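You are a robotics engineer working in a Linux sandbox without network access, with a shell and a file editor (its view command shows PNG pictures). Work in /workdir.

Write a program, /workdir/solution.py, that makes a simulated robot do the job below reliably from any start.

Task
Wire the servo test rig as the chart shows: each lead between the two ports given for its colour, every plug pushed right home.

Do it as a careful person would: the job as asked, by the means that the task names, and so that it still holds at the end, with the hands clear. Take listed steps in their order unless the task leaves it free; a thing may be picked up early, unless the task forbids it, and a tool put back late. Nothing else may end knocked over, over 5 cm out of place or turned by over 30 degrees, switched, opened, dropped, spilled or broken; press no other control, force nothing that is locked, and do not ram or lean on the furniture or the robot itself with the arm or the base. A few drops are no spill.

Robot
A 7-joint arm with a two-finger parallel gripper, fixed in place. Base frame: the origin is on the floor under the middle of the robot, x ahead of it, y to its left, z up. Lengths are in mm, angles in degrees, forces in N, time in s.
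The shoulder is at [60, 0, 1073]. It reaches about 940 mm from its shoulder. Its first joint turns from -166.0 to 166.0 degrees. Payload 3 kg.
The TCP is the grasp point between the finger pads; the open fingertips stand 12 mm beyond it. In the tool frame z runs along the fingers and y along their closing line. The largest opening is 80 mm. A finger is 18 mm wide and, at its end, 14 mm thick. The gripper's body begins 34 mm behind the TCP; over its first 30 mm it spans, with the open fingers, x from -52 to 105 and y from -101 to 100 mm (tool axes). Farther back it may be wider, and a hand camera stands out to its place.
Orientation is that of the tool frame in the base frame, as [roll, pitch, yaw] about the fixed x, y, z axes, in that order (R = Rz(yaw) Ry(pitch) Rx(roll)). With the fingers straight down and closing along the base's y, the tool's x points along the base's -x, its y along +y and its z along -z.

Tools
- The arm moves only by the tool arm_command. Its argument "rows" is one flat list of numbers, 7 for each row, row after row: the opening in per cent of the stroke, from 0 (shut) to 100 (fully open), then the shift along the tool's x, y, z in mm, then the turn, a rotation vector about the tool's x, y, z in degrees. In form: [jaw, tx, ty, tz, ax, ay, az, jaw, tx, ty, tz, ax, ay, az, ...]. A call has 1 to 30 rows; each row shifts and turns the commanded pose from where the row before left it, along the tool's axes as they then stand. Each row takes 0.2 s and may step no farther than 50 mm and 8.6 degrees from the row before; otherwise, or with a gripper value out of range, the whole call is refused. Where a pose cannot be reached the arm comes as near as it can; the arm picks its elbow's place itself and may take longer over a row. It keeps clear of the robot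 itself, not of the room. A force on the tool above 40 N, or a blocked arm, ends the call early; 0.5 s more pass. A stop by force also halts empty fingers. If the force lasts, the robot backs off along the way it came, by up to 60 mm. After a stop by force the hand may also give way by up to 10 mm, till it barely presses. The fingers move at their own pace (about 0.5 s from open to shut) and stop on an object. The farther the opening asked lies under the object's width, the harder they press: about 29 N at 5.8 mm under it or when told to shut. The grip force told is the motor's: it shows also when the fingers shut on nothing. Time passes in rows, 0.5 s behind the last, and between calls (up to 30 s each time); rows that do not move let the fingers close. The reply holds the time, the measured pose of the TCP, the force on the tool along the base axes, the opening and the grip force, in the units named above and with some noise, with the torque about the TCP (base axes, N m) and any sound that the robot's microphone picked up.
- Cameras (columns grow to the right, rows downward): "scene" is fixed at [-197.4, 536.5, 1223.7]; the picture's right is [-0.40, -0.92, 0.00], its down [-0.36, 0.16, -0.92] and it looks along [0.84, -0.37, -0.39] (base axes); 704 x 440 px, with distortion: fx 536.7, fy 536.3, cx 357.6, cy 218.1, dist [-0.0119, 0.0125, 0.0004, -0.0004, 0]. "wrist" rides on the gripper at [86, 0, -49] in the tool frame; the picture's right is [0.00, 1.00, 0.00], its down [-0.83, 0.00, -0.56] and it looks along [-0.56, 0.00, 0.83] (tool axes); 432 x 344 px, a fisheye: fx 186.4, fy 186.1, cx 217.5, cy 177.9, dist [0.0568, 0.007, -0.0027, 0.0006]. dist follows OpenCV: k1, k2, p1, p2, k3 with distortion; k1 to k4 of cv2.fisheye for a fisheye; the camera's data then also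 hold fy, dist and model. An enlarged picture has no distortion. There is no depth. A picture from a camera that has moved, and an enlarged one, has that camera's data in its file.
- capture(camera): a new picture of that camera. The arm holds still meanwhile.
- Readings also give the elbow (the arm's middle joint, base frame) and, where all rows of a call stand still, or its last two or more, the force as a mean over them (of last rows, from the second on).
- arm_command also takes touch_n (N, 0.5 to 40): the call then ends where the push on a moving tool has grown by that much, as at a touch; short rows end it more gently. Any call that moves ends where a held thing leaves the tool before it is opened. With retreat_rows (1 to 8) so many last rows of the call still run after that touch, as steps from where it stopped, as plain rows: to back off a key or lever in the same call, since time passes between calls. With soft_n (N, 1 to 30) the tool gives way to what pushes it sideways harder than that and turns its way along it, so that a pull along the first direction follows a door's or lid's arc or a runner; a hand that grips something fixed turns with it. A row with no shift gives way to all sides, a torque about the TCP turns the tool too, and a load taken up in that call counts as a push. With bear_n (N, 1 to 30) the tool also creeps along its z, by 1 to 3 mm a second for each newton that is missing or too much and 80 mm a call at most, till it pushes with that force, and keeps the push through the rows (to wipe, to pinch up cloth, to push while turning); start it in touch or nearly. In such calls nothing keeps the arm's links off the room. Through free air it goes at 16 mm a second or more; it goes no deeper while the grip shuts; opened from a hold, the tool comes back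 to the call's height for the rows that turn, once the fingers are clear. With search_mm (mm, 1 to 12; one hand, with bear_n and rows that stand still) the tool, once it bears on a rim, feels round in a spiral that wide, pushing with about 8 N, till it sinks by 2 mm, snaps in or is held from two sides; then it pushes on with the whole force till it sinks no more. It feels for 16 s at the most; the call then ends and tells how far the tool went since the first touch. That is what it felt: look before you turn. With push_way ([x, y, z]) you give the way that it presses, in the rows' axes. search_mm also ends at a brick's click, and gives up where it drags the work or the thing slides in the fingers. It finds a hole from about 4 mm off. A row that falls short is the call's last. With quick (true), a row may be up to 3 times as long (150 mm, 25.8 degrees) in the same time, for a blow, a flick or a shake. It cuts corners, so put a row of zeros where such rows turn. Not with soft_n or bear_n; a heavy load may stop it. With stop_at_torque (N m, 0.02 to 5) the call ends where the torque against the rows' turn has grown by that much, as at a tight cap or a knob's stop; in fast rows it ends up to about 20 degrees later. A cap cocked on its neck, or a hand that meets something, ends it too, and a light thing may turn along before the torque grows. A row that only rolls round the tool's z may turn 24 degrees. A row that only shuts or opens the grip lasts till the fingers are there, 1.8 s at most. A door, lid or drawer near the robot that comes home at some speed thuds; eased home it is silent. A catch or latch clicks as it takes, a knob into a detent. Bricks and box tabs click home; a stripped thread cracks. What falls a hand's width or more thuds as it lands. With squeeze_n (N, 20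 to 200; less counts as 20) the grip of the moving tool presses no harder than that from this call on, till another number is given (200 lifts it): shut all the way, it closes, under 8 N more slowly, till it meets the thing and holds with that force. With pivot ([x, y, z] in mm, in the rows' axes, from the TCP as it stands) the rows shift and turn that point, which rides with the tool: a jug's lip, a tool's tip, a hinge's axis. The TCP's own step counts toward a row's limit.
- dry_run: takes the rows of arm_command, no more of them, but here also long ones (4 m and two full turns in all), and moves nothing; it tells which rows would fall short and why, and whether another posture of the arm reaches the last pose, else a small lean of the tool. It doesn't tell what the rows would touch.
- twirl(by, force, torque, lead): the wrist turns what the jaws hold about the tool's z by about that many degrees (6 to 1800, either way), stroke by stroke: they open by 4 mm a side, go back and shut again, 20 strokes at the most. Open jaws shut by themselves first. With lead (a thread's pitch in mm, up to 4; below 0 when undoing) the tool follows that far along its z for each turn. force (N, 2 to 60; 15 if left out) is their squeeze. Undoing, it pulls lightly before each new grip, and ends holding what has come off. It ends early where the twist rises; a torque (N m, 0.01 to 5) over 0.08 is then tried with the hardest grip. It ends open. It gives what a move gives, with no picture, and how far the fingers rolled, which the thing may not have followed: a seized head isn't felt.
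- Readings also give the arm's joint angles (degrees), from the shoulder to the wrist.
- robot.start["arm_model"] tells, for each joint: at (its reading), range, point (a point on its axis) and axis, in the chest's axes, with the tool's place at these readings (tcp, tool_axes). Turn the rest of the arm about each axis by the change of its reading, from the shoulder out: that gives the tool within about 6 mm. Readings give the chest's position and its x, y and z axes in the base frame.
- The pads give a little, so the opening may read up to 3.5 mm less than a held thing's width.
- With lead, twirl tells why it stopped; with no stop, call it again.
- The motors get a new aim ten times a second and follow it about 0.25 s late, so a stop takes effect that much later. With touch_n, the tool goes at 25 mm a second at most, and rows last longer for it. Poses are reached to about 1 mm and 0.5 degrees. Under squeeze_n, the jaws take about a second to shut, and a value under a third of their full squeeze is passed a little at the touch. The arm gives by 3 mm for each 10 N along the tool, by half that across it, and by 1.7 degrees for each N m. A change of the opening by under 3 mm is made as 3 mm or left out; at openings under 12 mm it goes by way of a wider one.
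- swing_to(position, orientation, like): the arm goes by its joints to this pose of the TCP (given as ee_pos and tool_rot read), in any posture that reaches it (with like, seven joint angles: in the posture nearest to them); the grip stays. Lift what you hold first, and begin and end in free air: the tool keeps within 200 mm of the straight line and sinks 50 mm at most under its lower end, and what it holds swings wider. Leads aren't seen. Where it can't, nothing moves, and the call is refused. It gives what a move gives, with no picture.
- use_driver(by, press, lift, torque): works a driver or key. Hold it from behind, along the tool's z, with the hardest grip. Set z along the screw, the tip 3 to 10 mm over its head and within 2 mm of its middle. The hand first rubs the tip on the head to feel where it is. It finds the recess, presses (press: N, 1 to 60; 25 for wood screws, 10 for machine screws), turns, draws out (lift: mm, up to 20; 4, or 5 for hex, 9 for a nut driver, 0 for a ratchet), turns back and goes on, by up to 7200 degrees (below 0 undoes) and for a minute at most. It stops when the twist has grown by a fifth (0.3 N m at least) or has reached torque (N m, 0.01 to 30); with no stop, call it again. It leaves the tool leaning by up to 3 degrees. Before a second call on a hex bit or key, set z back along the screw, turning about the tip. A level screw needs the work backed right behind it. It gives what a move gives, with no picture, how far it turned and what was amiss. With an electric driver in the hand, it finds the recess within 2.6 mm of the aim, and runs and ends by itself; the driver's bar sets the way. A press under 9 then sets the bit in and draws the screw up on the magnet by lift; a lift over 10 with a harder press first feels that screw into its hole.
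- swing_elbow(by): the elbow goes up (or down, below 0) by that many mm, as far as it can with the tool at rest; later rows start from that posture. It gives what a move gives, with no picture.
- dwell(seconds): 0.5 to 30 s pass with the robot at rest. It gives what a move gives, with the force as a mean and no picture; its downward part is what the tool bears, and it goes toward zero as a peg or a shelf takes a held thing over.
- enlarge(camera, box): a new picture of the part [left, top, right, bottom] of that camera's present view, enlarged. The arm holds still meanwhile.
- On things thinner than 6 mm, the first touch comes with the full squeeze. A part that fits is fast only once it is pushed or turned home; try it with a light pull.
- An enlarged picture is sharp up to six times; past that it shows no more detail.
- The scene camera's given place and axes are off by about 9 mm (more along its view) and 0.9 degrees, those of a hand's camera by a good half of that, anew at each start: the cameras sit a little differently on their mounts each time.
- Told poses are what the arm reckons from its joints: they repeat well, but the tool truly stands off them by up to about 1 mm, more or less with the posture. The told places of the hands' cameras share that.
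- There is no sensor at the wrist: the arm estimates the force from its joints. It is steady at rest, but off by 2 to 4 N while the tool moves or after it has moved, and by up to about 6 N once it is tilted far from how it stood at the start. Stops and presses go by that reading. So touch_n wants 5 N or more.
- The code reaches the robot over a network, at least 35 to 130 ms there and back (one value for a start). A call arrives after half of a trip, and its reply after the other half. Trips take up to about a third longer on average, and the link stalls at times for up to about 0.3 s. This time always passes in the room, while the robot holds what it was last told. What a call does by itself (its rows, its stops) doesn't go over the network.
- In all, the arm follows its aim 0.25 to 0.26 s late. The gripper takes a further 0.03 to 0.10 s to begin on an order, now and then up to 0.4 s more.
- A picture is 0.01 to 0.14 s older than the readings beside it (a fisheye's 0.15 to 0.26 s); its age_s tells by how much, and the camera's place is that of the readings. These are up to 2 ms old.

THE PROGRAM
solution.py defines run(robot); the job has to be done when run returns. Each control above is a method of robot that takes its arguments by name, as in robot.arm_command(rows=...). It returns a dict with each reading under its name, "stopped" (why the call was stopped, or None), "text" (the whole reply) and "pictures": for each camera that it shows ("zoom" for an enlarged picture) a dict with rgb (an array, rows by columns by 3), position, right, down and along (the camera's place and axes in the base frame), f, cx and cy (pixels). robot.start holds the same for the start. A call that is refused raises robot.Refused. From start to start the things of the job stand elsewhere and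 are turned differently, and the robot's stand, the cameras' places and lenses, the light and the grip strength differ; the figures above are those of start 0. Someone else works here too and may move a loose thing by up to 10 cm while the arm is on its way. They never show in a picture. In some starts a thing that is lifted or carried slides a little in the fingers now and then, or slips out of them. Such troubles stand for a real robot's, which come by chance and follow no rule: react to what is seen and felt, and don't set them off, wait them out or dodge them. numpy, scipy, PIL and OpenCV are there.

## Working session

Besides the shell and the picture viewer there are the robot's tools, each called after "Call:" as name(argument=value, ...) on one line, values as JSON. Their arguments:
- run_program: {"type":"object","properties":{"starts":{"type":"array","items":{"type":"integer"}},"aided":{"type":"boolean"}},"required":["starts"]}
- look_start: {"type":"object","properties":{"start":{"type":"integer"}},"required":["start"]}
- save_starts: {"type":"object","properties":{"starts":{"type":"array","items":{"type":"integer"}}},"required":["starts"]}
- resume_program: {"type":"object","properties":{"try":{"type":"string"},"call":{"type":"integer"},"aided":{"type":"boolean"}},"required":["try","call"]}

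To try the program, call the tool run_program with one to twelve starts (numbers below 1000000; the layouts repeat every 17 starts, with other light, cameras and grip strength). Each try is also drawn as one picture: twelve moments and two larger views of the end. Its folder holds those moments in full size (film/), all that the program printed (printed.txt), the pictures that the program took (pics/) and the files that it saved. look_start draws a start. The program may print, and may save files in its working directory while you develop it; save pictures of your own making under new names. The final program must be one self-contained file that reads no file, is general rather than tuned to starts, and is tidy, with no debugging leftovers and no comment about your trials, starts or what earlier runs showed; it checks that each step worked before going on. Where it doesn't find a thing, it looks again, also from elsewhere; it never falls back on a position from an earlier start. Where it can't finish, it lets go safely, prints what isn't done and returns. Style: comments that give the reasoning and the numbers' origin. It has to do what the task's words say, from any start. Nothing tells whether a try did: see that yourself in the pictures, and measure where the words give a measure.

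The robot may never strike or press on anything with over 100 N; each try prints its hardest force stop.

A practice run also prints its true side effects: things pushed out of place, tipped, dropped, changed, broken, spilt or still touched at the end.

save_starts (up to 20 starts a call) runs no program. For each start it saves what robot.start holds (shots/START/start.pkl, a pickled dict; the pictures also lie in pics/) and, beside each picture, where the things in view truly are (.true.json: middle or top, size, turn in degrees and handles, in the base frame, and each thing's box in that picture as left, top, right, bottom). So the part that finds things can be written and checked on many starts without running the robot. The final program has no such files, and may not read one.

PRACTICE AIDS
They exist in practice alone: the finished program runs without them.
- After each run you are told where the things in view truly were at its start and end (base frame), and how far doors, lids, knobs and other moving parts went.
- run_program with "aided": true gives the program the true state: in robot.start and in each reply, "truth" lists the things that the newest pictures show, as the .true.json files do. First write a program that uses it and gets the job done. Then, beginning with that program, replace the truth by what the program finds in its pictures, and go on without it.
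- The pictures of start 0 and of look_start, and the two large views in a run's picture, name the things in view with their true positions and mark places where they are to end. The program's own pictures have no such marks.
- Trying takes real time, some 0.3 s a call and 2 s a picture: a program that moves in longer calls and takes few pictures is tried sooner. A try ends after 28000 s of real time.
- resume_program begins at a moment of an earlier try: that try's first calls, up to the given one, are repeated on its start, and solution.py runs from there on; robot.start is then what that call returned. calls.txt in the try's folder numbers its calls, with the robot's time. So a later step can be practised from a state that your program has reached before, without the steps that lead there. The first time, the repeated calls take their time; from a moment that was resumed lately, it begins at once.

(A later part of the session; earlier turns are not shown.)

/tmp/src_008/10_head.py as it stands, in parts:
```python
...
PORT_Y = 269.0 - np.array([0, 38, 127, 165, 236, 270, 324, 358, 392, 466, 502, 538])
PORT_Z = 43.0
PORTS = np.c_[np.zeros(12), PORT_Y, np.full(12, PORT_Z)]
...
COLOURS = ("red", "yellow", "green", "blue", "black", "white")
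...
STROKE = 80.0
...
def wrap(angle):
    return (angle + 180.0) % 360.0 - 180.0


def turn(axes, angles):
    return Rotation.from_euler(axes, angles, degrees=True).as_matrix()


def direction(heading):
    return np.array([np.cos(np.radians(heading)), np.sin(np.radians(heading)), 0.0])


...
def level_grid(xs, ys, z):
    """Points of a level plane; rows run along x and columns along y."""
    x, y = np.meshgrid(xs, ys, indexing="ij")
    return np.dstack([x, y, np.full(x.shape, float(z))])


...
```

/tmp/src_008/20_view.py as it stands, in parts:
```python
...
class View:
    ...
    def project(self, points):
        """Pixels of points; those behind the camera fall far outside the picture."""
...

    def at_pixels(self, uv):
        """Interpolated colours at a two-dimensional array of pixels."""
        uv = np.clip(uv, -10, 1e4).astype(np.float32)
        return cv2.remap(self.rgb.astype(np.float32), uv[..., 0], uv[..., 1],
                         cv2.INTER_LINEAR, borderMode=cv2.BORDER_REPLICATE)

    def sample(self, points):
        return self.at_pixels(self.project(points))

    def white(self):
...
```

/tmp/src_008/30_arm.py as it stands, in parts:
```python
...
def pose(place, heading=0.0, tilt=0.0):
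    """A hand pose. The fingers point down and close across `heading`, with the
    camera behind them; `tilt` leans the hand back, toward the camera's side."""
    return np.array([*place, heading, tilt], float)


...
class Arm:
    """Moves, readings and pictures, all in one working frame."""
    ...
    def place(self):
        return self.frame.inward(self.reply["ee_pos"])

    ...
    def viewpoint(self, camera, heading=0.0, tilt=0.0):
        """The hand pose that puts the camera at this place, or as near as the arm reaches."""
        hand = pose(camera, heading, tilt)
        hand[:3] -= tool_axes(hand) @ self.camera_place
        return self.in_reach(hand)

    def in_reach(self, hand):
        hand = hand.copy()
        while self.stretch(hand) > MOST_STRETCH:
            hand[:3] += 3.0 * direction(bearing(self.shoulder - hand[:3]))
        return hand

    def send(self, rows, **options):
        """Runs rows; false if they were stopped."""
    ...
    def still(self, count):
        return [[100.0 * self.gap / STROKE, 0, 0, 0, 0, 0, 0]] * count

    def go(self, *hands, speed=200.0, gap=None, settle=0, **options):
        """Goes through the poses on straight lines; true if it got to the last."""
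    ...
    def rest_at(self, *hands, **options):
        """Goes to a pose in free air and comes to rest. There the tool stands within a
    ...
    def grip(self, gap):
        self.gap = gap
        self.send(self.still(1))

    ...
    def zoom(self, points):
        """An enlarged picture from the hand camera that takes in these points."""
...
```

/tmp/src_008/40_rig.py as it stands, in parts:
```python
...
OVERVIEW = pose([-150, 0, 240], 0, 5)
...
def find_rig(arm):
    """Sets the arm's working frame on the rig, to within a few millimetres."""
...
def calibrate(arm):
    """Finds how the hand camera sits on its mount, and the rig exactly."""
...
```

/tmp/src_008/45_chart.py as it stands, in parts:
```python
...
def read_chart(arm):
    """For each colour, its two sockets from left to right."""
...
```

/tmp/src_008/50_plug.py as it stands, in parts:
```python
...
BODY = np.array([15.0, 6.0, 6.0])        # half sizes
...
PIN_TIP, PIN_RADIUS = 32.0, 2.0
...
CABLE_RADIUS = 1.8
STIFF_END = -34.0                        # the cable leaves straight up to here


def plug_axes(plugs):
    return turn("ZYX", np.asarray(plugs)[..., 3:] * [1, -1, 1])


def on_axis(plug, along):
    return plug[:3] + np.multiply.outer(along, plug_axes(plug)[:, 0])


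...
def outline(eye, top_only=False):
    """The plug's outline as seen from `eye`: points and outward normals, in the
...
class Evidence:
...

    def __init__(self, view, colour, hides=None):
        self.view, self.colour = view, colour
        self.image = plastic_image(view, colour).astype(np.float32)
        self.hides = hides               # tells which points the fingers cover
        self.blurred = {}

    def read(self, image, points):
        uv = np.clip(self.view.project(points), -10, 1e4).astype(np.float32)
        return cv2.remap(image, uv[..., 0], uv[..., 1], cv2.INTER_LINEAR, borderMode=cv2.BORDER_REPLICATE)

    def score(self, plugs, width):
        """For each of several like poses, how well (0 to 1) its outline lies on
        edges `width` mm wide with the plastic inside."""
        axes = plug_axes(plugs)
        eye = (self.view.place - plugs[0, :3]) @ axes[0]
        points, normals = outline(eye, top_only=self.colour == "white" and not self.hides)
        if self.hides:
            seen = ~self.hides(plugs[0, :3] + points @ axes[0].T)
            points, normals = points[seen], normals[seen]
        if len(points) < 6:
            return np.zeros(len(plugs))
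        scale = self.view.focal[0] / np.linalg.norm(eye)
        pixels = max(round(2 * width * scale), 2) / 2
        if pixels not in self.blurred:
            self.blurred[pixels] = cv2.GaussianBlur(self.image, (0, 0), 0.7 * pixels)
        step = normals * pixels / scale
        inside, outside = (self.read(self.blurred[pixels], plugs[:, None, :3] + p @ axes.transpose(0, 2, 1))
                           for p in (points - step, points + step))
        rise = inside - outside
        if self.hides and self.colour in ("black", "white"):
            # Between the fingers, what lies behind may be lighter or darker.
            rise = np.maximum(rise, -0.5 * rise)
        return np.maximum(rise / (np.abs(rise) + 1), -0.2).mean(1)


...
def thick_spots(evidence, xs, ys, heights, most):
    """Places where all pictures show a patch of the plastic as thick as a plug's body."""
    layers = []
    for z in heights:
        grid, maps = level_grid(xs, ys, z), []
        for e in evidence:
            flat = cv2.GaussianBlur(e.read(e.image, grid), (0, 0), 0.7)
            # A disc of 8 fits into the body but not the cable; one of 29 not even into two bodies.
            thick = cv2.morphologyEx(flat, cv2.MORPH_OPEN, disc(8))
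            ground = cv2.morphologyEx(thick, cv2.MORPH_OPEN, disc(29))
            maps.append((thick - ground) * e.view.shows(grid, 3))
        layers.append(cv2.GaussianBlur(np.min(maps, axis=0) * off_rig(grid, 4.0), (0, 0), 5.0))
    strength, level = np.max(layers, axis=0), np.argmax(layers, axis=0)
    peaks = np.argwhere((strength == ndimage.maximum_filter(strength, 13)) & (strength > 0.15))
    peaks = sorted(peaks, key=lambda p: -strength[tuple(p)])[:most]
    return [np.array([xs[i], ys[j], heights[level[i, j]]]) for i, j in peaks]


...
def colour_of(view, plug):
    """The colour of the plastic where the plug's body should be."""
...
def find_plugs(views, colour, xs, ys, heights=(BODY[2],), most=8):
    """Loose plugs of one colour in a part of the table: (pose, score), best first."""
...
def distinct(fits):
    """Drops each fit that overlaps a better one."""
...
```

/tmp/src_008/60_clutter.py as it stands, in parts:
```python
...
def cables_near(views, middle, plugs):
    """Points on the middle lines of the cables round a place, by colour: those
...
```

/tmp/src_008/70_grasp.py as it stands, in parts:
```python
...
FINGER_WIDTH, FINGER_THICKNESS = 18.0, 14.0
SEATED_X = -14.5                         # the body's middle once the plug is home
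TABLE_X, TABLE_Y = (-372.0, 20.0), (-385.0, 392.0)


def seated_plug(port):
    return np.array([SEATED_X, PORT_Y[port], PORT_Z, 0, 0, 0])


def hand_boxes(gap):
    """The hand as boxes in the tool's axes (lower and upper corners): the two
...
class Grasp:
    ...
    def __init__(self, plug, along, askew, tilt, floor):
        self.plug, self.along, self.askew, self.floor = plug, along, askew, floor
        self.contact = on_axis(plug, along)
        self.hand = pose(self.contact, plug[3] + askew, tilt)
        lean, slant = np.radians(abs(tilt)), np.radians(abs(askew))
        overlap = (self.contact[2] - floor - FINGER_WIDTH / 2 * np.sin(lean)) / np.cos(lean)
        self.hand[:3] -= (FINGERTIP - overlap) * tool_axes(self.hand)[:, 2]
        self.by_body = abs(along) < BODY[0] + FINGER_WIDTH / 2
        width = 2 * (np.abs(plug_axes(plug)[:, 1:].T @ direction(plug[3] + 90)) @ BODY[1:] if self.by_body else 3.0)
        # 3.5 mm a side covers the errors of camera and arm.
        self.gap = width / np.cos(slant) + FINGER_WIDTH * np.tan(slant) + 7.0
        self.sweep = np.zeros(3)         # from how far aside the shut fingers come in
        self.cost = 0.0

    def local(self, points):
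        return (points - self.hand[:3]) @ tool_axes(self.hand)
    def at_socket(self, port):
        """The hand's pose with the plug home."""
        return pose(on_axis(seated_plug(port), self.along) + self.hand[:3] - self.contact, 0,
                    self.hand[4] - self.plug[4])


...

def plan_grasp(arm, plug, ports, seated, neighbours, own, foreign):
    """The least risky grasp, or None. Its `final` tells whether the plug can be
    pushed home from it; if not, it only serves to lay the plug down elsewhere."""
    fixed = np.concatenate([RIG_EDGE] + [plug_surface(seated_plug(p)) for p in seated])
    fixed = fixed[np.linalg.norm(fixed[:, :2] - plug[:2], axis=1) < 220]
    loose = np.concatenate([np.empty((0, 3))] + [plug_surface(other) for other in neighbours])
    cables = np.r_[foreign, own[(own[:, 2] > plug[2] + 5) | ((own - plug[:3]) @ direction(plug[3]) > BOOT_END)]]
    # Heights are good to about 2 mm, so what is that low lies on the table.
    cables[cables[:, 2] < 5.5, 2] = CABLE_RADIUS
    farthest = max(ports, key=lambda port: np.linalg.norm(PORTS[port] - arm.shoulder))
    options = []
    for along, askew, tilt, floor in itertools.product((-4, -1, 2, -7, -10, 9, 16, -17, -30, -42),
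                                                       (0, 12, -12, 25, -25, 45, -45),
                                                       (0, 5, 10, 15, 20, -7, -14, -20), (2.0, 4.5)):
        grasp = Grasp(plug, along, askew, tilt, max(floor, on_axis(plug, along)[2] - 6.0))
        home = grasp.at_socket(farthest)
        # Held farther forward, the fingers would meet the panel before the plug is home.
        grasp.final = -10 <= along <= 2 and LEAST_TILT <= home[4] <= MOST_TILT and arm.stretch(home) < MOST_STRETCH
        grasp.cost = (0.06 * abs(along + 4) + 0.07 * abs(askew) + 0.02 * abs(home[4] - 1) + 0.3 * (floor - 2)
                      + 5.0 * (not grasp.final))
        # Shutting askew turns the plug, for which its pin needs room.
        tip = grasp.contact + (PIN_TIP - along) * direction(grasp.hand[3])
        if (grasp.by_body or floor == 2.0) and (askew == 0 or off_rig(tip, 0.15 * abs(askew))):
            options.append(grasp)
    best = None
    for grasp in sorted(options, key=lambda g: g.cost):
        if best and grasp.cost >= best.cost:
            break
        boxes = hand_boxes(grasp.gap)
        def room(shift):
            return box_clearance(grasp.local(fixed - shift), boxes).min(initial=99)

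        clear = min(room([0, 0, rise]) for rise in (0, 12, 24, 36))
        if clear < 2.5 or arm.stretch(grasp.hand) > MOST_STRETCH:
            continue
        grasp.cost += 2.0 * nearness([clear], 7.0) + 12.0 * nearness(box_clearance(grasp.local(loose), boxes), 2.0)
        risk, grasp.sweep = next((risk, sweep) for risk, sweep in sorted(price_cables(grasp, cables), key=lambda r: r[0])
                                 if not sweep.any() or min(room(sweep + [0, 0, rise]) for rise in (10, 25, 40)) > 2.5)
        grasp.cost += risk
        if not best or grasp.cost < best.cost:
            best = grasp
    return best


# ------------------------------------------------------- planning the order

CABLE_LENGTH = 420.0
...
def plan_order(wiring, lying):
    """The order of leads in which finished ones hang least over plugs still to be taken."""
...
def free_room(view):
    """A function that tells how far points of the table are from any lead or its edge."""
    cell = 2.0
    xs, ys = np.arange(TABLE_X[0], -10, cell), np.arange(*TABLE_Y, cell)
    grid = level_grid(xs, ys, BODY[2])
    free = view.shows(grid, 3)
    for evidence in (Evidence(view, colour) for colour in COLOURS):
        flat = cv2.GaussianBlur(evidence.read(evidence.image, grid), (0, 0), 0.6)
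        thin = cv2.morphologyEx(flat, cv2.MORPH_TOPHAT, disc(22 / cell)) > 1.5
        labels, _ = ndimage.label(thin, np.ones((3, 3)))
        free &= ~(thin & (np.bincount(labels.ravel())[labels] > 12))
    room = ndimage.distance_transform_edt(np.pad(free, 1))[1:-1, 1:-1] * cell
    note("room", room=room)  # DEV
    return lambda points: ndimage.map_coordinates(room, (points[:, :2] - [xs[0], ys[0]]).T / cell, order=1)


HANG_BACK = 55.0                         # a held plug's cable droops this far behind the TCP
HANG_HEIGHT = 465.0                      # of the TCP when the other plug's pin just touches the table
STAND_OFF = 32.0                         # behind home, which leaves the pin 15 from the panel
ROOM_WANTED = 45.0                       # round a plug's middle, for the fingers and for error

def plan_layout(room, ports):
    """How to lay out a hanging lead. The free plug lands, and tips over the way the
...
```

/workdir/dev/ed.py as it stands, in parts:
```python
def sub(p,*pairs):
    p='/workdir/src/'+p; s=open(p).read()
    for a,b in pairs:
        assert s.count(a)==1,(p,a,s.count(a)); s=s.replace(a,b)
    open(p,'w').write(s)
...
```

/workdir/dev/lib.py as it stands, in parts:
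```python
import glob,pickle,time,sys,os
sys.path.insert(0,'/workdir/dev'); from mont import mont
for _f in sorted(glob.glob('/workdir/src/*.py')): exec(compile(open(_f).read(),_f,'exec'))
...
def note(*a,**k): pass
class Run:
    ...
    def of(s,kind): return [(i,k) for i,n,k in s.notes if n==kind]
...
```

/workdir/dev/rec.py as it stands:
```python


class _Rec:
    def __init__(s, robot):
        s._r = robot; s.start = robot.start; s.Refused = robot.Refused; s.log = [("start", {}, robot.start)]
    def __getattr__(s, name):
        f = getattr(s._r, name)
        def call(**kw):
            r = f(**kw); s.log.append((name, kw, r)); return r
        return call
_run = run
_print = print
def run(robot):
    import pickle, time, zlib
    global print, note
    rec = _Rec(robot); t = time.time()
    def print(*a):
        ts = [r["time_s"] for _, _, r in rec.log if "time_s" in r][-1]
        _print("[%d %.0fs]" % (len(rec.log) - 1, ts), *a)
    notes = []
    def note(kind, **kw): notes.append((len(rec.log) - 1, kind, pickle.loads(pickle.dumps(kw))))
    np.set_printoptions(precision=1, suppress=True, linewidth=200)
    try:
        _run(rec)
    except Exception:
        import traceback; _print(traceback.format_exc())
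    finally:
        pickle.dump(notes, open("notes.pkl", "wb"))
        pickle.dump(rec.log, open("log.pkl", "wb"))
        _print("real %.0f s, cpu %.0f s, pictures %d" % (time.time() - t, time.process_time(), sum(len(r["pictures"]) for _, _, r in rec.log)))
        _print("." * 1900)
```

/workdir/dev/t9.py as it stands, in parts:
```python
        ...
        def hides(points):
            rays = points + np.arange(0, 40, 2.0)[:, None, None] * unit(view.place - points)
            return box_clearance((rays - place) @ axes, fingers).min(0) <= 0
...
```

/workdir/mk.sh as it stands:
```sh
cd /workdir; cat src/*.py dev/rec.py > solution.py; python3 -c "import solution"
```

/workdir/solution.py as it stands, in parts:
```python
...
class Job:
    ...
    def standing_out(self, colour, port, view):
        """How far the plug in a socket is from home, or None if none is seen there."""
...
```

```bash
cd /workdir && cat > /tmp/e1.py <<'E'
import sys; sys.path.insert(0,'/workdir/dev')
from ed import *
sub('50_plug.py',
("""    def __init__(self, view, colour, hides=None):""","""    def __init__(self, view, colour):"""),
("""        self.hides = hides               # tells which points the fingers cover
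""",""),
("""top_only=self.colour == "white" and not self.hides)
        if self.hides:
            seen = ~self.hides(plugs[0, :3] + points @ axes[0].T)
            points, normals = points[seen], normals[seen]
""","""top_only=self.colour == "white")
"""),
("""        if self.hides and self.colour in ("black", "white"):
            # Between the fingers, what lies behind may be lighter or darker.
            rise = np.maximum(rise, -0.5 * rise)
""",""),
("""STIFF_END = -34.0                        # the cable leaves straight up to here
""","""STIFF_END = -34.0                        # the cable leaves straight up to here
SEATED_X = -14.5                         # the body's middle once the plug is home


def seated_plug(port, out=0.0):
    return np.array([SEATED_X - out, PORT_Y[port], PORT_Z, 0, 0, 0])
"""),
('''    def read(self, image, points):
        uv = np.clip(self.view.project(points), -10, 1e4).astype(np.float32)
        return cv2.remap(image, uv[..., 0], uv[..., 1], cv2.INTER_LINEAR, borderMode=cv2.BORDER_REPLICATE)

''',''),
("self.read(self.blurred[pixels], plugs[:, None, :3] + p @ axes.transpose(0, 2, 1))","self.view.sample(plugs[:, None, :3] + p @ axes.transpose(0, 2, 1), self.blurred[pixels])"),
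("e.read(e.image, grid)","e.view.sample(grid, e.image)"))
open('/workdir/src/50_plug.py','a').write('''def standing_out(view, port):
    """How far the plug in a socket is from home, or None if the socket is empty.
    Table, panel and ring all lie behind it, so an edge counts whichever way it steps."""
    home, outs = seated_plug(port), np.arange(0, 14.1, 0.5)
    image = np.log(cv2.GaussianBlur(view.rgb.astype(np.float32), (0, 0), 1.0) + 20)
    places = level_grid(-outs, np.arange(-1.5, 1.6, 0.25), 0).reshape(-1, 1, 3) + home[:3]
    best = np.zeros(len(outs))
    for roll in (0, -12, 12, -25, 25, 45):
        axes = turn("x", roll)
        points, normals = outline((view.place - home[:3]) @ axes)
        inside, outside = (view.sample(places + (points + side * normals) @ axes.T, image) for side in (-0.5, 0.5))
        step = np.abs(inside - outside).max(2)
        best = np.maximum(best, (step / (step + 0.1)).mean(1).reshape(len(outs), -1).max(1))
    # An outline that is really there has an edge nearly all the way round.
    return outs[best.argmax()] if best.max() > 0.58 else None


''')
sub('20_view.py',
('''    def at_pixels(self, uv):
        """Interpolated colours at a two-dimensional array of pixels."""
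        uv = np.clip(uv, -10, 1e4).astype(np.float32)
        return cv2.remap(self.rgb.astype(np.float32), uv[..., 0], uv[..., 1],
                         cv2.INTER_LINEAR, borderMode=cv2.BORDER_REPLICATE)

    def sample(self, points):
        return self.at_pixels(self.project(points))
''','''    def sample(self, points, image=None):
        """The picture's values, or those of an image made from it, at a two-dimensional array of points."""
        uv = np.clip(self.project(points), -10, 1e4).astype(np.float32)
        return cv2.remap(self.rgb.astype(np.float32) if image is None else image, uv, None,
                         cv2.INTER_LINEAR, borderMode=cv2.BORDER_REPLICATE)
'''))
sub('70_grasp.py',
("evidence.read(evidence.image, grid)","view.sample(grid, evidence.image)"),
("""SEATED_X = -14.5                         # the body's middle once the plug is home
""",""),
('''def seated_plug(port):
    return np.array([SEATED_X, PORT_Y[port], PORT_Z, 0, 0, 0])


''',''),
("""        self.cost = 0.0

""","""        self.back = np.zeros(3)          # how the plug is drawn out before it is lifted
        self.final = False               # whether it can be pushed home from this grasp
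        self.cost = 0.0

"""),
('''def plan_grasp(arm, plug, ports, seated, neighbours, own, foreign):
    """The least risky grasp, or None. Its `final` tells whether the plug can be
    pushed home from it; if not, it only serves to lay the plug down elsewhere."""
''','''def draw_back(grasp, cables):
    """How far back the plug has to go to come out from under the cables over its front."""
    local = (cables - grasp.contact) @ turn("z", grasp.hand[3])
    front = PIN_TIP - grasp.along + 6.0
    over = local[(local[:, 0] > 0) & (np.abs(local[:, 1]) < 10) & (local[:, 2] > 0)]
    return front - over[:, 0].min(initial=front)


def plan_grasp(arm, plug, ports, seated, neighbours, own, foreign, tried):
    """The least risky grasp, or None. One that is not final only serves to lay the
    plug down elsewhere. `tried` holds the hand poses of earlier grasps, not to be repeated."""
'''),
("""                      + 5.0 * (not grasp.final))
""","""                      + 5.0 * (not grasp.final) + 5.0 * (np.abs(tried - grasp.hand) < [5, 5, 9, 9, 45]).all(1).sum())
"""),
("""        grasp.cost += risk
""","""        grasp.cost += risk
        for length in np.linspace(0, draw_back(grasp, foreign), 6):
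            back = -length * direction(grasp.hand[3])
            if min(room(back + [0, 0, rise]) for rise in (3, 18, 36)) < 2.5:
                break
            grasp.back = back
"""),
("STAND_OFF = 32.0                         # behind home, which leaves the pin 15 from the panel","STAND_OFF = 40.0                         # behind home, which leaves the pin 23 from the panel"),
("ROOM_WANTED = 45.0 ","ROOM_WANTED = 55.0 "))
E
python /tmp/e1.py
cat > src/80_job.py <<'E'
# --------------------------------------------------------------------- job

SURVEY_X = (-260.0, -330.0, -190.0)      # each new search looks from another of these
SURVEY_Y = (270.0, 0.0, -270.0)
TRAVEL_Z = 88.0                          # the fingertips then pass 27 over the seated plugs
SNAG_N = 10.0                            # the force reading wanders by up to 6 N
PUSH_N = 30.0                            # push fits take up to 24 N, plus that error
HELD_OPENING = (9.5, 13.0)               # the 12 mm body reads 11.1 between the soft pads
EMPTY_OPENING = 1.5                      # under this not even a cable is held
SOCKET_GAP = 19.0                        # opened so far, the fingers fit between plugs 34 apart
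HOME_SLACK = 3.5                         # a plug that has not snapped in stands out by 5 or more
TRIES_PER_LEAD, ROUNDS = 7, 4


class Job:
    def __init__(self, arm):
        self.arm = arm
        self.wiring = {}
        self.filled = set()              # sockets with a plug in them
        self.home = set()                # those of them where it is right home
        self.lying = {}                  # for each colour, the (pose, score) of its loose plugs
        self.tried = np.empty((0, 5))

    def empty_ports(self, colour):
        return [port for port in self.wiring[colour] if port not in self.filled]

    def unfinished(self):
        return [colour for colour in COLOURS if not self.wiring or not self.home.issuperset(self.wiring[colour])]

    # ---- looking

    def survey(self, colours, near_y, x=SURVEY_X[0], thorough=False):
        """Looks over the table from high up for the loose plugs of these colours."""
        fits = {colour: [] for colour in colours}
        first = float(np.clip(near_y, SURVEY_Y[-1], SURVEY_Y[0]))
        for y in [first] + sorted((y for y in SURVEY_Y if abs(y - first) > 30), key=lambda y: abs(y - first)):
            self.arm.rest_at(self.arm.viewpoint([x, 0.9 * y, 330], 0, -12), gap=STROKE)
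            view = self.arm.zoom([[-380, y, 0], [0, y, 0], [-190, y - 200, 0], [-190, y + 200, 0]])
            ys = np.arange(max(y - 190, TABLE_Y[0]), min(y + 190, TABLE_Y[1]))
            for colour in colours:
                fits[colour] = distinct(fits[colour] + find_plugs([view], colour, np.arange(*TABLE_X), ys))
            # Shadows and the light between them can pass for black and white plugs, but not so well.
            if not thorough and all(sum(score > 0.66 for _, score in fits[colour]) >= len(self.empty_ports(colour))
                                    for colour in colours):
                break
        for colour in colours:
            self.lying[colour] = [fit for fit in fits[colour][:4] if fit[1] > 0.35]
            print("survey", colour, [(p[[0, 1, 3]].round(), round(s, 2)) for p, s in self.lying[colour]])  # DEV

    def close_views(self, place):
        """Three pictures of a place, from either side and from behind."""
        x, y = place[:2]
        near = min(x - 10, -75.0)        # keeps the fingers, 86 ahead of the camera, off the rig
        box = np.r_[level_grid([x - 50, x + 50], [y - 50, y + 50], 0), level_grid([x - 30, x + 30], [y - 35, y + 35], 45)]
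        views = []
        for camera in ([near, y + 55, 165], [near, y - 55, 165], [near - 80, y, 150]):
            self.arm.rest_at(self.arm.viewpoint(camera), gap=STROKE)
            views.append(self.arm.zoom(box))
        return views

    def inspect(self, colour, rough, recentre=True):
        """Measures a loose plug and all round it; gives the grasp to use, or None."""
        views = self.close_views(rough)
        xs, ys = (rough[i] + np.arange(-48, 49.0) for i in (0, 1))
        plugs = [(c, plug, score) for c in COLOURS
                 for plug, score in find_plugs(views, c, xs, ys, (6, 11, 16, 22, 30), most=3)]
        mine = [(np.linalg.norm(plug[:2] - rough[:2]) / 100 - score, i)
                for i, (c, plug, score) in enumerate(plugs) if c == colour and score > 0.42]
        print("close", [(c, p, round(s, 2)) for c, p, s in plugs if s > 0.3])  # DEV
        if not mine:
            return None
        _, plug, score = plugs.pop(min(mine)[1])
        if recentre and np.linalg.norm(plug[:2] - rough[:2]) > 22:
            return self.inspect(colour, plug, recentre=False)
        others = [(c, other) for c, other, other_score in plugs if other_score > 0.48]
        cables = cables_near(views, plug[:3], others + [(colour, plug)])
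        own = cables.pop(colour)
        grasp = plan_grasp(self.arm, plug, self.empty_ports(colour), self.filled, [other for _, other in others],
                           own, np.concatenate(list(cables.values())), self.tried)
        if grasp:
            grasp.cost += 25.0 * max(0.53 - score, 0)         # a poor fit may be no plug at all
        note("inspect", colour=colour, plug=plug, others=others, own=own, cables=cables, port=self.empty_ports(colour), seated=set(self.filled), grasp=grasp and vars(grasp))  # DEV
        if grasp: print("grasp", grasp.along, grasp.askew, grasp.hand.round(), "cost %.1f" % grasp.cost, "SWEEP" * int(grasp.sweep.any()), "back %.0f" % np.linalg.norm(grasp.back) * int(grasp.back.any()), grasp.final)  # DEV
        return grasp

    def choose_grasp(self, colour):
        """Inspects the likeliest plugs of a lead till one is easy to take; gives the best grasp, or None."""
        grasps = []
        for plug, _ in self.lying[colour]:
            grasp = self.inspect(colour, plug)
            grasps += [grasp] if grasp else []
            if grasp and grasp.cost < 1.5:
                break
        return min(grasps, key=lambda g: g.cost, default=None)

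    def check(self, port):
        """Looks at a socket and notes its state. Gives how far its plug stands out, or None."""
        self.arm.rest_at(pose([-35, PORT_Y[port], TRAVEL_Z + 12]), gap=STROKE)
        out = standing_out(self.arm.zoom(PORTS[port] + [[10, 25, 0], [-55, -25, 0]]), port)
        print("out", port, out)  # DEV
        note("seated", colour=[c for c in COLOURS if port in self.wiring[c]][0], port=port, out=out)  # DEV
        self.filled.discard(port)
        self.home.discard(port)
        if out is not None:
            self.filled.add(port)
            if out < HOME_SLACK:
                self.home.add(port)
        return out

    # ---- handling loose plugs

    def holding(self):
        return HELD_OPENING[0] < self.arm.opening < HELD_OPENING[1]

    def take(self, grasp):
        """Carries out a grasp and lifts the plug; true if something is in the fingers."""
        arm, hand = self.arm, grasp.hand
        over = hand + [0, 0, grasp.contact[2] + BODY[2] + 1.2 - grasp.floor, 0, 0]
        aside = over + [*grasp.sweep, 0, 0]
        arm.go(pose([*aside[:2], max(TRAVEL_Z, arm.hand[2])], *hand[3:]), gap=0 if grasp.sweep.any() else grasp.gap)
        down = arm.go(aside + [0, 0, 12, 0, 0], speed=100)
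        if down and grasp.sweep.any():
            down = arm.go(aside, over, speed=25, touch_n=SNAG_N)
            arm.grip(grasp.gap)
        if down:
            arm.go(hand, speed=25, touch_n=SNAG_N)
        print("down", arm.place - hand[:3], arm.force, arm.reply["stopped"])  # DEV
        if np.linalg.norm(arm.place - hand[:3]) > 4.0:
            return False
        arm.grip(0)
        print("shut", arm.opening, arm.reply["finger_force"], arm.force)  # DEV
        if arm.opening < EMPTY_OPENING:
            return False
        free = hand + [*grasp.back[:2], 5, 0, 0]
        # Drawing back further while rising keeps the pin off the rig and sheds what lies across it.
        top = free[:2] - 12.0 * direction(hand[3])[:2] * (abs(wrap(hand[3])) < 90)
        lifted = arm.go(hand + [0, 0, 3, 0, 0], free, pose([*top, TRAVEL_Z], *hand[3:]), speed=25, touch_n=SNAG_N)
        print("lifted", lifted, arm.opening, arm.force)  # DEV
        return lifted and arm.opening > EMPTY_OPENING

    def let_go(self):
        """Opens the fingers and rises. A cable that has caught on them is felt,
        and is shed by shutting them or by opening them wider."""
        arm = self.arm
        for gap in (min(max(arm.opening, 12.0) + 8.0, STROKE), 45.0, 5.0):
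            arm.grip(gap)
            low = arm.hand
            if arm.go(pose([*low[:2], max(low[2], TRAVEL_Z)], *low[3:]), speed=100, touch_n=SNAG_N):
                return
            print("caught", arm.force)  # DEV
            arm.go(low, speed=60)

    def set_down(self):
        """Lowers what is held, if anything, where it is and lets go."""
        arm = self.arm
        if arm.gap == 0 and arm.opening > EMPTY_OPENING:
            arm.go(pose([*arm.hand[:2], 18.0], *arm.hand[3:]), speed=100, touch_n=SNAG_N)
        self.let_go()

    def room_below(self, y):
        """The free room round a part of the table, seen from where the hand is."""
        self.arm.send(self.arm.still(2))
        reach = 0.45 * self.arm.place[2] + 50
        return free_room(self.arm.zoom(level_grid([TABLE_X[0], -70], [y - reach, y + reach], 0)))

    def lay_down(self, colour, tilt):
        """Lays the held plug, which is level at this tilt, on a free place nearby, pointing at the rig."""
        arm, tilt = self.arm, np.clip(tilt, -15, 15)
        lookout = arm.in_reach(pose([-190, np.clip(arm.hand[1], -300, 300), 200], 0, tilt))
        if arm.opening > EMPTY_OPENING and arm.go(lookout, speed=100, touch_n=SNAG_N):
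            spots = level_grid(np.arange(-290, -105, 5), np.arange(-340, 341, 5), 0).reshape(-1, 3)
            merit = (np.minimum(self.room_below(arm.hand[1])(spots), ROOM_WANTED)
                     - 0.08 * np.linalg.norm(spots[:, :2] - arm.hand[:2], axis=1))
            for port in self.filled.intersection(self.wiring[colour]):
                merit -= np.maximum(np.linalg.norm(spots - PORTS[port], axis=1) - 0.7 * CABLE_LENGTH, 0)
            arm.go(arm.in_reach(pose([*spots[merit.argmax(), :2], 70], 0, tilt)), speed=100, touch_n=SNAG_N)
        print("laid", arm.hand, arm.reply["stopped"])  # DEV
        self.set_down()

    def lay_out(self, colour):
        """Hoists a lead by the plug that is held, clear of all others (dragged sideways
        it would hook them), and lays it out before its sockets. Gives the socket for the
        held plug, or None if the lead caught or was lost."""
        arm = self.arm

        def hanging_over(spot, height):
            return arm.in_reach(pose([spot[0] + HANG_BACK, spot[1], height]))

        high = HANG_HEIGHT + 75.0        # the free plug then passes over plugged leads
        x, y = arm.hand[:2]
        if not (arm.go(hanging_over([np.clip(x - 50, -280, -150), y], high), speed=100, touch_n=SNAG_N)
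                and self.holding()):
            print("hoist failed", arm.place, arm.force, arm.opening, arm.reply["stopped"])  # DEV
            return None
        ports = self.wiring[colour]
        port, landing, bend = plan_layout(self.room_below(PORT_Y[ports].mean()), ports)
        print("layout", port, landing[:2], bend[:2].round())  # DEV
        note("layout", colour=colour, port=port, landing=landing, bend=bend)  # DEV
        arm.go(hanging_over(landing, high), speed=60, settle=5)
        at_bend = max(HANG_HEIGHT - np.linalg.norm(bend - landing), TRAVEL_Z)
        arm.go(hanging_over(landing, HANG_HEIGHT), hanging_over(bend, at_bend), speed=60)
        return port if self.holding() else None

    def draw_out(self):
        """A lead that catches when hoisted lies under plugged ones; near the table it slides out."""
        hand = self.arm.hand
        if self.arm.opening > EMPTY_OPENING:
            self.arm.go(pose([*hand[:2], 60], *hand[3:]), pose([-290, np.clip(hand[1], -300, 300), 60], *hand[3:]),
                        speed=100, touch_n=SNAG_N)
        print("drawn", self.arm.place, self.arm.opening, self.arm.reply["stopped"])  # DEV
        self.set_down()

    # ---- at the sockets

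    def carry(self, colour, port, home):
        """Takes the held plug before a socket, feeling for a snag all the way.
        True if it is still in the fingers there, and of the right colour."""
        arm, start, end = self.arm, self.arm.hand, home - [STAND_OFF, 0, 0, 0, 0]
        way = (pose([min(start[0], -110.0), *start[1:3]], *start[3:]), pose([-110.0, end[1], TRAVEL_Z], *end[3:]),
               pose([*end[:2], TRAVEL_Z - 10], *end[3:]), end)
        if not (arm.go(*way, speed=100, settle=2, touch_n=SNAG_N) and self.holding()):
            print("carry failed", arm.place, arm.force, arm.opening, arm.reply["stopped"])  # DEV
            return False
        plug = seated_plug(port, STAND_OFF)
        view = arm.zoom(plug[:3] + 28 * np.r_[np.eye(3), -np.eye(3)])
        note("held", colour=colour, plug=plug, expected=plug + [*(arm.place - arm.hand[:3]), 0, 0, 0])  # DEV
        return any(colour_of(view, seated_plug(port, STAND_OFF + slid)) == colour for slid in (0, 10))

    def press(self, **options):
        """Presses the held plug toward the rig; true if it is heard to snap home."""
        arm = self.arm
        arm.send(arm.still(10), bear_n=PUSH_N, push_way=arm.axes[0].tolist(), **options)
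        print("search" if options else "bear", arm.place - self.dev_home[:3], arm.force, arm.reply.get("heard"), arm.reply["stopped"])  # DEV
        return "snap" in str(arm.reply.get("heard"))

    def push_in(self, home):
        """Pushes the held plug into the socket before it, `home` being the hand's pose
        at the end. True if the pin is in the hole, if maybe not all the way."""
        arm = self.arm
        self.dev_home = home  # DEV
        # The snap comes 6 before home. The pin's spring takes some 7 N on entering; more is the panel.
        arm.go(home - [7, 0, 0, 0, 0], speed=12, touch_n=12)
        print("entered %.1f" % (17 + arm.place[0] - home[0]), arm.place - home[:3], arm.force, bool(arm.reply["stopped"]))  # DEV
        if (not arm.reply["stopped"] and self.press()) or self.press(search_mm=5):
            return True
        found = "sank" in str(arm.reply["stopped"])
        if found:
            self.press()
        return found

    def leave_socket(self):
        self.arm.grip(SOCKET_GAP)
        # Backward, because a press may leave the aim some millimetres deep in the panel.
        self.arm.go(self.arm.hand + [-7, 0, 16, 0, 0], self.arm.hand + [-20, 0, 40, 0, 0], speed=90)

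    def grip_at_socket(self, port, out):
        """Takes hold of a plug that stands in its socket."""
        hand = pose(on_axis(seated_plug(port, out), -4.0) + [0, 0, 7])
        self.dev_home = hand + [out, 0, 0, 0, 0]  # DEV
        self.arm.go(pose([*hand[:2], TRAVEL_Z + 12]), gap=SOCKET_GAP)
        if not self.arm.go(hand, speed=25, touch_n=SNAG_N):
            return False
        self.arm.grip(0)
        print("regrip", self.arm.opening)  # DEV
        return self.holding()

    def finish(self, port):
        """Sees that the plug in a socket is right home. One that went in at a slant
        binds; let go, it straightens, and can then be pushed on with a new grip."""
        out = self.check(port)
        for _ in range(3):
            if out is None or port in self.home:
                return
            if self.grip_at_socket(port, out) and not self.press():
                self.press(search_mm=2)
            self.leave_socket()
            out = self.check(port)

    def plug_in(self, colour, homes):
        """Takes the held plug to a socket and pushes it in. `homes` holds, for each
        empty socket of its lead, the hand's pose with the plug home there."""
        port = next(iter(homes)) if len(homes) == 1 else self.lay_out(colour)
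        if port is None:
            self.draw_out()
        elif not self.carry(colour, port, homes[port]):
            self.lay_down(colour, homes[port][4])
        elif not self.push_in(homes[port]):
            self.arm.rest_at(self.arm.hand - [STAND_OFF, 0, 0, 0, 0], speed=60)
            self.lay_down(colour, homes[port][4])
        else:
            self.leave_socket()
            self.finish(port)

    def replug(self, colour, port):
        """Pulls a plug out of its socket and starts over with it."""
        arm, out = self.arm, self.check(port)
        print("REPLUG", port)  # DEV
        if out is None:
            return
        if self.grip_at_socket(port, out):
            home = arm.hand + [out, 0, 0, 0, 0]
            pulled = arm.go(home - [STAND_OFF + 20, 0, 0, 0, 0], speed=15, touch_n=PUSH_N)
            print("pulled", pulled, arm.place, arm.force, arm.opening, arm.reply["stopped"])  # DEV
            if pulled and self.holding():
                self.filled.discard(port)
                self.home.discard(port)
                self.plug_in(colour, {other: home + [0, PORT_Y[other] - PORT_Y[port], 0, 0, 0]
                                      for other in self.empty_ports(colour)})
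                return
        self.let_go()
        self.finish(port)

    # ---- the job

    def connect(self, colour, grasp):
        """One try at one loose plug."""
        self.tried = np.r_[self.tried, [grasp.hand]]
        if not self.take(grasp):
            self.set_down()
        elif grasp.final and self.holding():
            self.plug_in(colour, {port: grasp.at_socket(port) for port in self.empty_ports(colour)})
        else:
            self.lay_down(colour, grasp.hand[4] - grasp.plug[4])

    def wire(self, colour):
        """Plugs in both ends of a lead that has just been surveyed."""
        misses = 0
        for attempt in range(TRIES_PER_LEAD):
            ports = self.empty_ports(colour)
            if not ports or misses == len(SURVEY_X):
                return
            if attempt:
                self.survey([colour], PORT_Y[ports].mean(), SURVEY_X[misses], thorough=misses > 0)
            print("=====", colour, ports)  # DEV
            grasp = self.choose_grasp(colour)
            if grasp:
                self.connect(colour, grasp)
            else:
                misses += 1

    def do(self):
        find_rig(self.arm)
        calibrate(self.arm)
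        note("cal", origin=self.arm.frame.origin, yaw=self.arm.frame.yaw, mount=self.arm.mount)  # DEV
        self.wiring = read_chart(self.arm)
        for _ in range(ROUNDS):
            # What a whole round has left undone is begun anew: a plug that will not go home
            # is pulled out, and so is a lone one, by which its other end can be laid out again.
            for colour in self.unfinished():
                for port in sorted(self.filled.intersection(self.wiring[colour])):
                    if port not in self.home or self.empty_ports(colour):
                        self.replug(colour, port)
            waiting = [colour for colour in COLOURS if self.empty_ports(colour)]
            while waiting:
                # Handling one lead shifts others, so the order is planned afresh each time.
                self.survey(waiting, np.copysign(SURVEY_Y[0], self.arm.place[1]))
                lying = {c: [plug for plug, _ in self.lying[c][:len(self.empty_ports(c))]] for c in waiting}
                colour = plan_order(self.wiring, lying)[0]
                waiting.remove(colour)
                self.wire(colour)
            print("===== check")  # DEV
            for port in range(len(PORTS)):
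                self.finish(port)
            if not self.unfinished():
                print("===== test"); self.replug("red", 1)  # DEV
                return


def run(robot):
    job = Job(Arm(robot))
    try:
        job.do()
    except GiveUp as reason:
        print("Stopped:", reason)
    job.arm.go(OVERVIEW)
    left = job.unfinished()
    print("Not wired: " + ", ".join(left) if left else "All six leads are wired, and every plug is seen to be home.")
E
sh mk.sh; python -c "
import sys; sys.path.insert(0,'dev')
from lib import *
r=Run('008_start3'); a=r.arm()
for i,k in r.of('inspect'):
    t=time.time(); g=plan_grasp(a,k['plug'],k['port'],k['seated'],[o for _,o in k['others']],k['own'],np.concatenate(list(k['cables'].values())),np.empty((0,5)))
    if g.back.any(): print(i,g.back,g.cost,time.time()-t)
print([standing_out(r.view(i),k['port']) for i,k in r.of('seated')])
v=r.view(17); print(find_plugs([v],'red',np.arange(*TABLE_X),np.arange(80,390))); print(plan_layout(free_room(v),[0,5]))
"; grep -c regrip dev/brief.py; head -3 dev/brief.py
```

```text
384 [ 23.6 -11.1  -0. ] 7.168700850364621 0.6648516654968262
[np.float64(0.0), np.float64(0.5), np.float64(0.0), np.float64(0.5), np.float64(0.0), np.float64(0.5), np.float64(10.0), np.float64(0.5), np.float64(0.5), np.float64(0.5), np.float64(0.0), np.float64(0.0)]
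[(array([-101.7,  129.8,    6. ,    7. ,    0. ,    0. ]), 0.7827152013778687), (array([-76.6, 174.6,   6. ,  -0.9,   0. ,   0. ]), 0.7816076278686523), (array([-162.2,  121.1,    6. ,    0.2,    0. ,    0. ]), 0.41550779342651367)]
(5, array([-160.,  330.,    0.]), array([-248.8,  241.2,    0. ]))
0
import sys,re,glob
# one line per attempt; -a shows the uneventful ones too
for p in sys.argv[1].split(','):
```

```bash
cd /workdir && sed -i 's/"\." \* 1900/"." * 2500/' dev/rec.py && sh mk.sh && python -c "import solution"
```

```text
(no output)
```

Call:
run_program(starts=[1,4,6,7,8,9,11,12,13,14,15], aided=true)

```text
start 1: the program ran to its end; ended at 3118 s after 1445 calls; force stops 0; side effects: none; picture: runs/009_start1/film.png
truly, at the start (base frame, mm): green test lead middle [349.0, 349.0, 743.0]; green test plug middle [409.0, 469.0, 746.0], turned -36.0 degrees; green test plug middle [445.0, 440.0, 746.0], turned -38.0 degrees; red test lead middle [393.0, 301.0, 743.0]; red test plug middle [483.0, 386.0, 746.0], turned -58.0 degrees; red test plug middle [512.0, 363.0, 746.0], turned -55.0 degrees; yellow test lead middle [421.0, 226.0, 742.0]; yellow test plug middle [523.0, 312.0, 746.0], turned -60.0 degrees; yellow test plug middle [546.0, 273.0, 746.0], turned -60.0 degrees; black test lead middle [513.0, 135.0, 742.0]; black test plug middle [592.0, 239.0, 746.0], turned -47.0 degrees; black test plug middle [623.0, 205.0, 746.0], turned -47.0 degrees; white test lead middle [673.0, 50.0, 742.0]; white test plug middle [720.0, 174.0, 746.0], turned -31.0 degrees; white test plug middle [760.0, 151.0, 746.0], turned -31.0 degrees; blue test lead middle [738.0, -76.0, 742.0]
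truly, at the end (base frame, mm): green test lead middle [656.0, 108.0, 758.0]; green test plug middle [775.0, 159.0, 783.0], turned -45.0 degrees; green test plug middle [722.0, 212.0, 783.0], turned -45.0 degrees; red test lead middle [437.0, 338.0, 757.0]; red test plug middle [472.0, 462.0, 783.0], turned 174.0 degrees; red test plug middle [535.0, 399.0, 783.0], turned 135.0 degrees; yellow test lead middle [680.0, 114.0, 760.0]; yellow test plug middle [825.0, 109.0, 783.0], turned -45.0 degrees; yellow test plug middle [674.0, 260.0, 783.0], turned -45.0 degrees; black test lead middle [471.0, 328.0, 765.0]; black test plug middle [636.0, 298.0, 783.0], turned -45.0 degrees; black test plug middle [445.0, 489.0, 783.0], turned 135.0 degrees; white test lead middle [513.0, 251.0, 760.0]; white test plug middle [612.0, 322.0, 783.0], turned -45.0 degrees; white test plug middle [560.0, 371.0, 783.0], turned -45.0 degrees; blue test lead middle [670.0, 107.0, 764.0]
.....................................................................................................................................................................................................................................................................................................................................................................................................................................................................................................................................................................................................................................................................................................................................................................................................................................................................................................................................................................................................................................................................................................................................................................................................................................................................................................................................................................................................................................................................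..............................................................................................................................................................................................................................................................................................................................................................................................................................................................................................................................................................................................................................................................................................................................................................................................................................................................................................................................................................................................................................................................................................................................

start 4: the program ran to its end; ended at 1630 s after 708 calls; force stops 1, the hardest at 41 N; side effects: none; picture: runs/009_start4/film.png
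truly, at the start (base frame, mm): green test lead middle [355.0, 391.0, 742.0]; green test plug middle [466.0, 465.0, 746.0], turned -66.0 degrees; green test plug middle [484.0, 422.0, 746.0], turned -67.0 degrees; red test lead middle [478.0, 279.0, 743.0]; red test plug middle [532.0, 403.0, 746.0], turned -33.0 degrees; red test plug middle [561.0, 369.0, 746.0], turned -27.0 degrees; yellow test lead middle [460.0, 215.0, 743.0]; yellow test plug middle [571.0, 281.0, 746.0], turned -70.0 degrees; yellow test plug middle [582.0, 267.0, 746.0], turned -58.0 degrees; black test lead middle [569.0, 221.0, 742.0]; black test plug middle [676.0, 299.0, 746.0], turned -71.0 degrees; black test plug middle [691.0, 255.0, 746.0], turned -71.0 degrees; white test lead middle [646.0, 45.0, 742.0]; white test plug middle [729.0, 153.0, 746.0], turned -40.0 degrees; white test plug middle [751.0, 119.0, 746.0], turned -48.0 degrees; blue test lead middle [710.0, 23.0, 744.0]
truly, at the end (base frame, mm): green test lead middle [731.0, 95.0, 755.0]; green test plug middle [793.0, 212.0, 783.0], turned -45.0 degrees; green test plug middle [845.0, 159.0, 783.0], turned -45.0 degrees; red test lead middle [483.0, 347.0, 764.0]; red test plug middle [606.0, 399.0, 783.0], turned -45.0 degrees; red test plug middle [543.0, 462.0, 783.0], turned 135.0 degrees; yellow test lead middle [776.0, 97.0, 774.0]; yellow test plug middle [896.0, 108.0, 783.0], turned -45.0 degrees; yellow test plug middle [745.0, 260.0, 783.0], turned -45.0 degrees; black test lead middle [541.0, 315.0, 776.0]; black test plug middle [707.0, 298.0, 783.0], turned -45.0 degrees; black test plug middle [516.0, 489.0, 783.0], turned 135.0 degrees; white test lead middle [575.0, 258.0, 760.0]; white test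 plug middle [683.0, 322.0, 783.0], turned -45.0 degrees; white test plug middle [632.0, 372.0, 783.0], turned -45.0 degrees; blue test lead middle [740.0, 110.0, 760.0]
......................................................................................................................................................................................................................................................................................................................................................................................................................................................................................................................................................................................................................................................................................................................................................................................................................................................................................................................................................................................................................................................................................................................................................................................................................................................................................................................................................................................................................................................................................................................................................................................................................................................................................................................................................................................................................................................................................................................................................................................................................................................................................................................................................................................................................................................................................................................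.............................................................................................................................................................................................................................................................................

start 6: the program ran to its end; ended at 1033 s after 449 calls; force stops 0; side effects: none; picture: runs/009_start6/film.png
truly, at the start (base frame, mm): green test lead middle [340.0, 350.0, 742.0]; green test plug middle [382.0, 476.0, 746.0], turned -28.0 degrees; green test plug middle [423.0, 455.0, 746.0], turned -28.0 degrees; red test lead middle [471.0, 297.0, 744.0]; red test plug middle [493.0, 423.0, 746.0], turned -22.0 degrees; red test plug middle [542.0, 409.0, 746.0], turned -24.0 degrees; yellow test lead middle [447.0, 298.0, 744.0]; yellow test plug middle [571.0, 360.0, 747.0], turned -78.0 degrees; yellow test plug middle [581.0, 276.0, 746.0], turned -87.0 degrees; black test lead middle [579.0, 114.0, 742.0]; black test plug middle [624.0, 235.0, 746.0], turned -33.0 degrees; black test plug middle [665.0, 214.0, 746.0], turned -32.0 degrees; white test lead middle [586.0, 43.0, 744.0]; white test plug middle [679.0, 143.0, 746.0], turned -46.0 degrees; white test plug middle [696.0, 109.0, 746.0], turned -51.0 degrees; blue test lead middle [761.0, -24.0, 742.0]
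truly, at the end (base frame, mm): green test lead middle [691.0, 145.0, 756.0]; green test plug middle [810.0, 195.0, 783.0], turned -45.0 degrees; green test plug middle [758.0, 247.0, 783.0], turned -45.0 degrees; red test lead middle [460.0, 383.0, 757.0]; red test plug middle [570.0, 435.0, 783.0], turned -45.0 degrees; red test plug middle [507.0, 497.0, 783.0], turned -45.0 degrees; yellow test lead middle [701.0, 140.0, 760.0]; yellow test plug middle [710.0, 295.0, 783.0], turned -45.0 degrees; yellow test plug middle [861.0, 144.0, 783.0], turned 161.0 degrees; black test lead middle [503.0, 355.0, 761.0]; black test plug middle [481.0, 524.0, 783.0], turned -45.0 degrees; black test plug middle [671.0, 333.0, 783.0], turned -45.0 degrees; white test lead middle [522.0, 322.0, 759.0]; white test plug middle [647.0, 357.0, 783.0], turned -45.0 degrees; white test plug middle [597.0, 408.0, 783.0], turned -45.0 degrees; blue test lead middle [701.0, 132.0, 759.0]
.....................................................................................................................................................................................................................................................................................................................................................................................................................................................................................................................................................................................................................................................................................................................................................................................................................................................................................................................................................................................................................................................................................................................................................................................................................................................................................................................................................................................................................................................................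..............................................................................................................................................................................................................................................................................................................................................................................................................................................................................................................................................................................................................................................................................................................................................................................................................................................................................................................................................................................................................................................................................................................................

start 7: the program ran to its end; ended at 1303 s after 603 calls; force stops 2, the hardest at 40 N; side effects: none; picture: runs/009_start7/film.png
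truly, at the start (base frame, mm): green test lead middle [433.0, 177.0, 742.0]; green test plug middle [556.0, 227.0, 746.0], turned -78.0 degrees; green test plug middle [566.0, 182.0, 746.0], turned -78.0 degrees; red test lead middle [346.0, 97.0, 742.0]; red test plug middle [476.0, 85.0, 746.0], turned -105.0 degrees; red test plug middle [464.0, 41.0, 746.0], turned -105.0 degrees; yellow test lead middle [368.0, -19.0, 742.0]; yellow test plug middle [501.0, -4.0, 746.0], turned -93.0 degrees; yellow test plug middle [498.0, -49.0, 746.0], turned -93.0 degrees; black test lead middle [375.0, -193.0, 742.0]; black test plug middle [490.0, -131.0, 746.0], turned -72.0 degrees; black test plug middle [504.0, -175.0, 746.0], turned -72.0 degrees; white test lead middle [494.0, -184.0, 745.0]; white test plug middle [584.0, -92.0, 746.0], turned -93.0 degrees; white test plug middle [581.0, -138.0, 746.0], turned -93.0 degrees; blue test lead middle [428.0, -465.0, 741.0]
truly, at the end (base frame, mm): green test lead middle [488.0, -252.0, 763.0]; green test plug middle [611.0, -285.0, 783.0], turned -124.0 degrees; green test plug middle [611.0, -211.0, 783.0], turned -90.0 degrees; red test lead middle [496.0, 86.0, 757.0]; red test plug middle [610.0, 54.0, 783.0], turned -90.0 degrees; red test plug middle [610.0, 143.0, 783.0], turned -90.0 degrees; yellow test lead middle [502.0, -249.0, 765.0]; yellow test plug middle [611.0, -143.0, 783.0], turned -90.0 degrees; yellow test plug middle [611.0, -357.0, 783.0], turned -90.0 degrees; black test lead middle [508.0, 38.0, 766.0]; black test plug middle [610.0, -89.0, 783.0], turned 90.0 degrees; black test plug middle [610.0, 181.0, 783.0], turned -90.0 degrees; white test lead middle [581.0, -90.0, 774.0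]; white test plug middle [610.0, -55.0, 783.0], turned -90.0 degrees; white test plug middle [610.0, 16.0, 783.0], turned -89.0 degrees; blue test lead middle [496.0, -238.0, 760.0]
.........................................................................................................................................................................................................................................................................................................................................................................................................................................................................................................................................................................................................................................................................................................................................................................................................................................................................................................................................................................................................................................................................................................................................................................................................................................................................................................................................................................................................................................................................................................................................................................................................................................................................................................................................................................................................................................................................................................................................................................................................................................................................................................................................................................................................................................................................................................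..........................................................................................................................................................................................................................................................................................

start 8: the program ran to its end; ended at 989 s after 413 calls; force stops 0; side effects: none; picture: runs/009_start8/film.png
truly, at the start (base frame, mm): green test lead middle [202.0, 512.0, 742.0]; green test plug middle [313.0, 585.0, 746.0], turned -67.0 degrees; green test plug middle [331.0, 542.0, 746.0], turned -67.0 degrees; red test lead middle [262.0, 414.0, 742.0]; red test plug middle [369.0, 487.0, 746.0], turned -66.0 degrees; red test plug middle [388.0, 446.0, 746.0], turned -66.0 degrees; yellow test lead middle [382.0, 226.0, 742.0]; yellow test plug middle [442.0, 345.0, 746.0], turned -37.0 degrees; yellow test plug middle [479.0, 318.0, 746.0], turned -37.0 degrees; black test lead middle [478.0, 217.0, 742.0]; black test plug middle [555.0, 322.0, 746.0], turned -47.0 degrees; black test plug middle [587.0, 288.0, 746.0], turned -47.0 degrees; white test lead middle [500.0, 108.0, 742.0]; white test plug middle [597.0, 200.0, 746.0], turned -57.0 degrees; white test plug middle [623.0, 161.0, 746.0], turned -57.0 degrees; blue test lead middle [700.0, -36.0, 740.0]
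truly, at the end (base frame, mm): green test lead middle [584.0, 182.0, 757.0]; green test plug middle [704.0, 230.0, 783.0], turned -45.0 degrees; green test plug middle [652.0, 282.0, 783.0], turned -45.0 degrees; red test lead middle [347.0, 411.0, 758.0]; red test plug middle [401.0, 533.0, 783.0], turned -45.0 degrees; red test plug middle [464.0, 470.0, 783.0], turned -45.0 degrees; yellow test lead middle [605.0, 169.0, 760.0]; yellow test plug middle [755.0, 179.0, 783.0], turned 135.0 degrees; yellow test plug middle [603.0, 331.0, 783.0], turned -45.0 degrees; black test lead middle [396.0, 390.0, 764.0]; black test plug middle [374.0, 560.0, 783.0], turned -45.0 degrees; black test plug middle [565.0, 369.0, 783.0], turned -45.0 degrees; white test lead middle [426.0, 328.0, 756.0]; white test plug middle [491.0, 443.0, 783.0], turned -45.0 degrees; white test plug middle [541.0, 393.0, 783.0], turned -45.0 degrees; blue test lead middle [599.0, 178.0, 763.0]
.....................................................................................................................................................................................................................................................................................................................................................................................................................................................................................................................................................................................................................................................................................................................................................................................................................................................................................................................................................................................................................................................................................................................................................................................................................................................................................................................................................................................................................................................................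..............................................................................................................................................................................................................................................................................................................................................................................................................................................................................................................................................................................................................................................................................................................................................................................................................................................................................................................................................................................................................................................................................................................................

start 9: the program ran to its end; ended at 1011 s after 427 calls; force stops 0; side effects: none; picture: runs/009_start9/film.png
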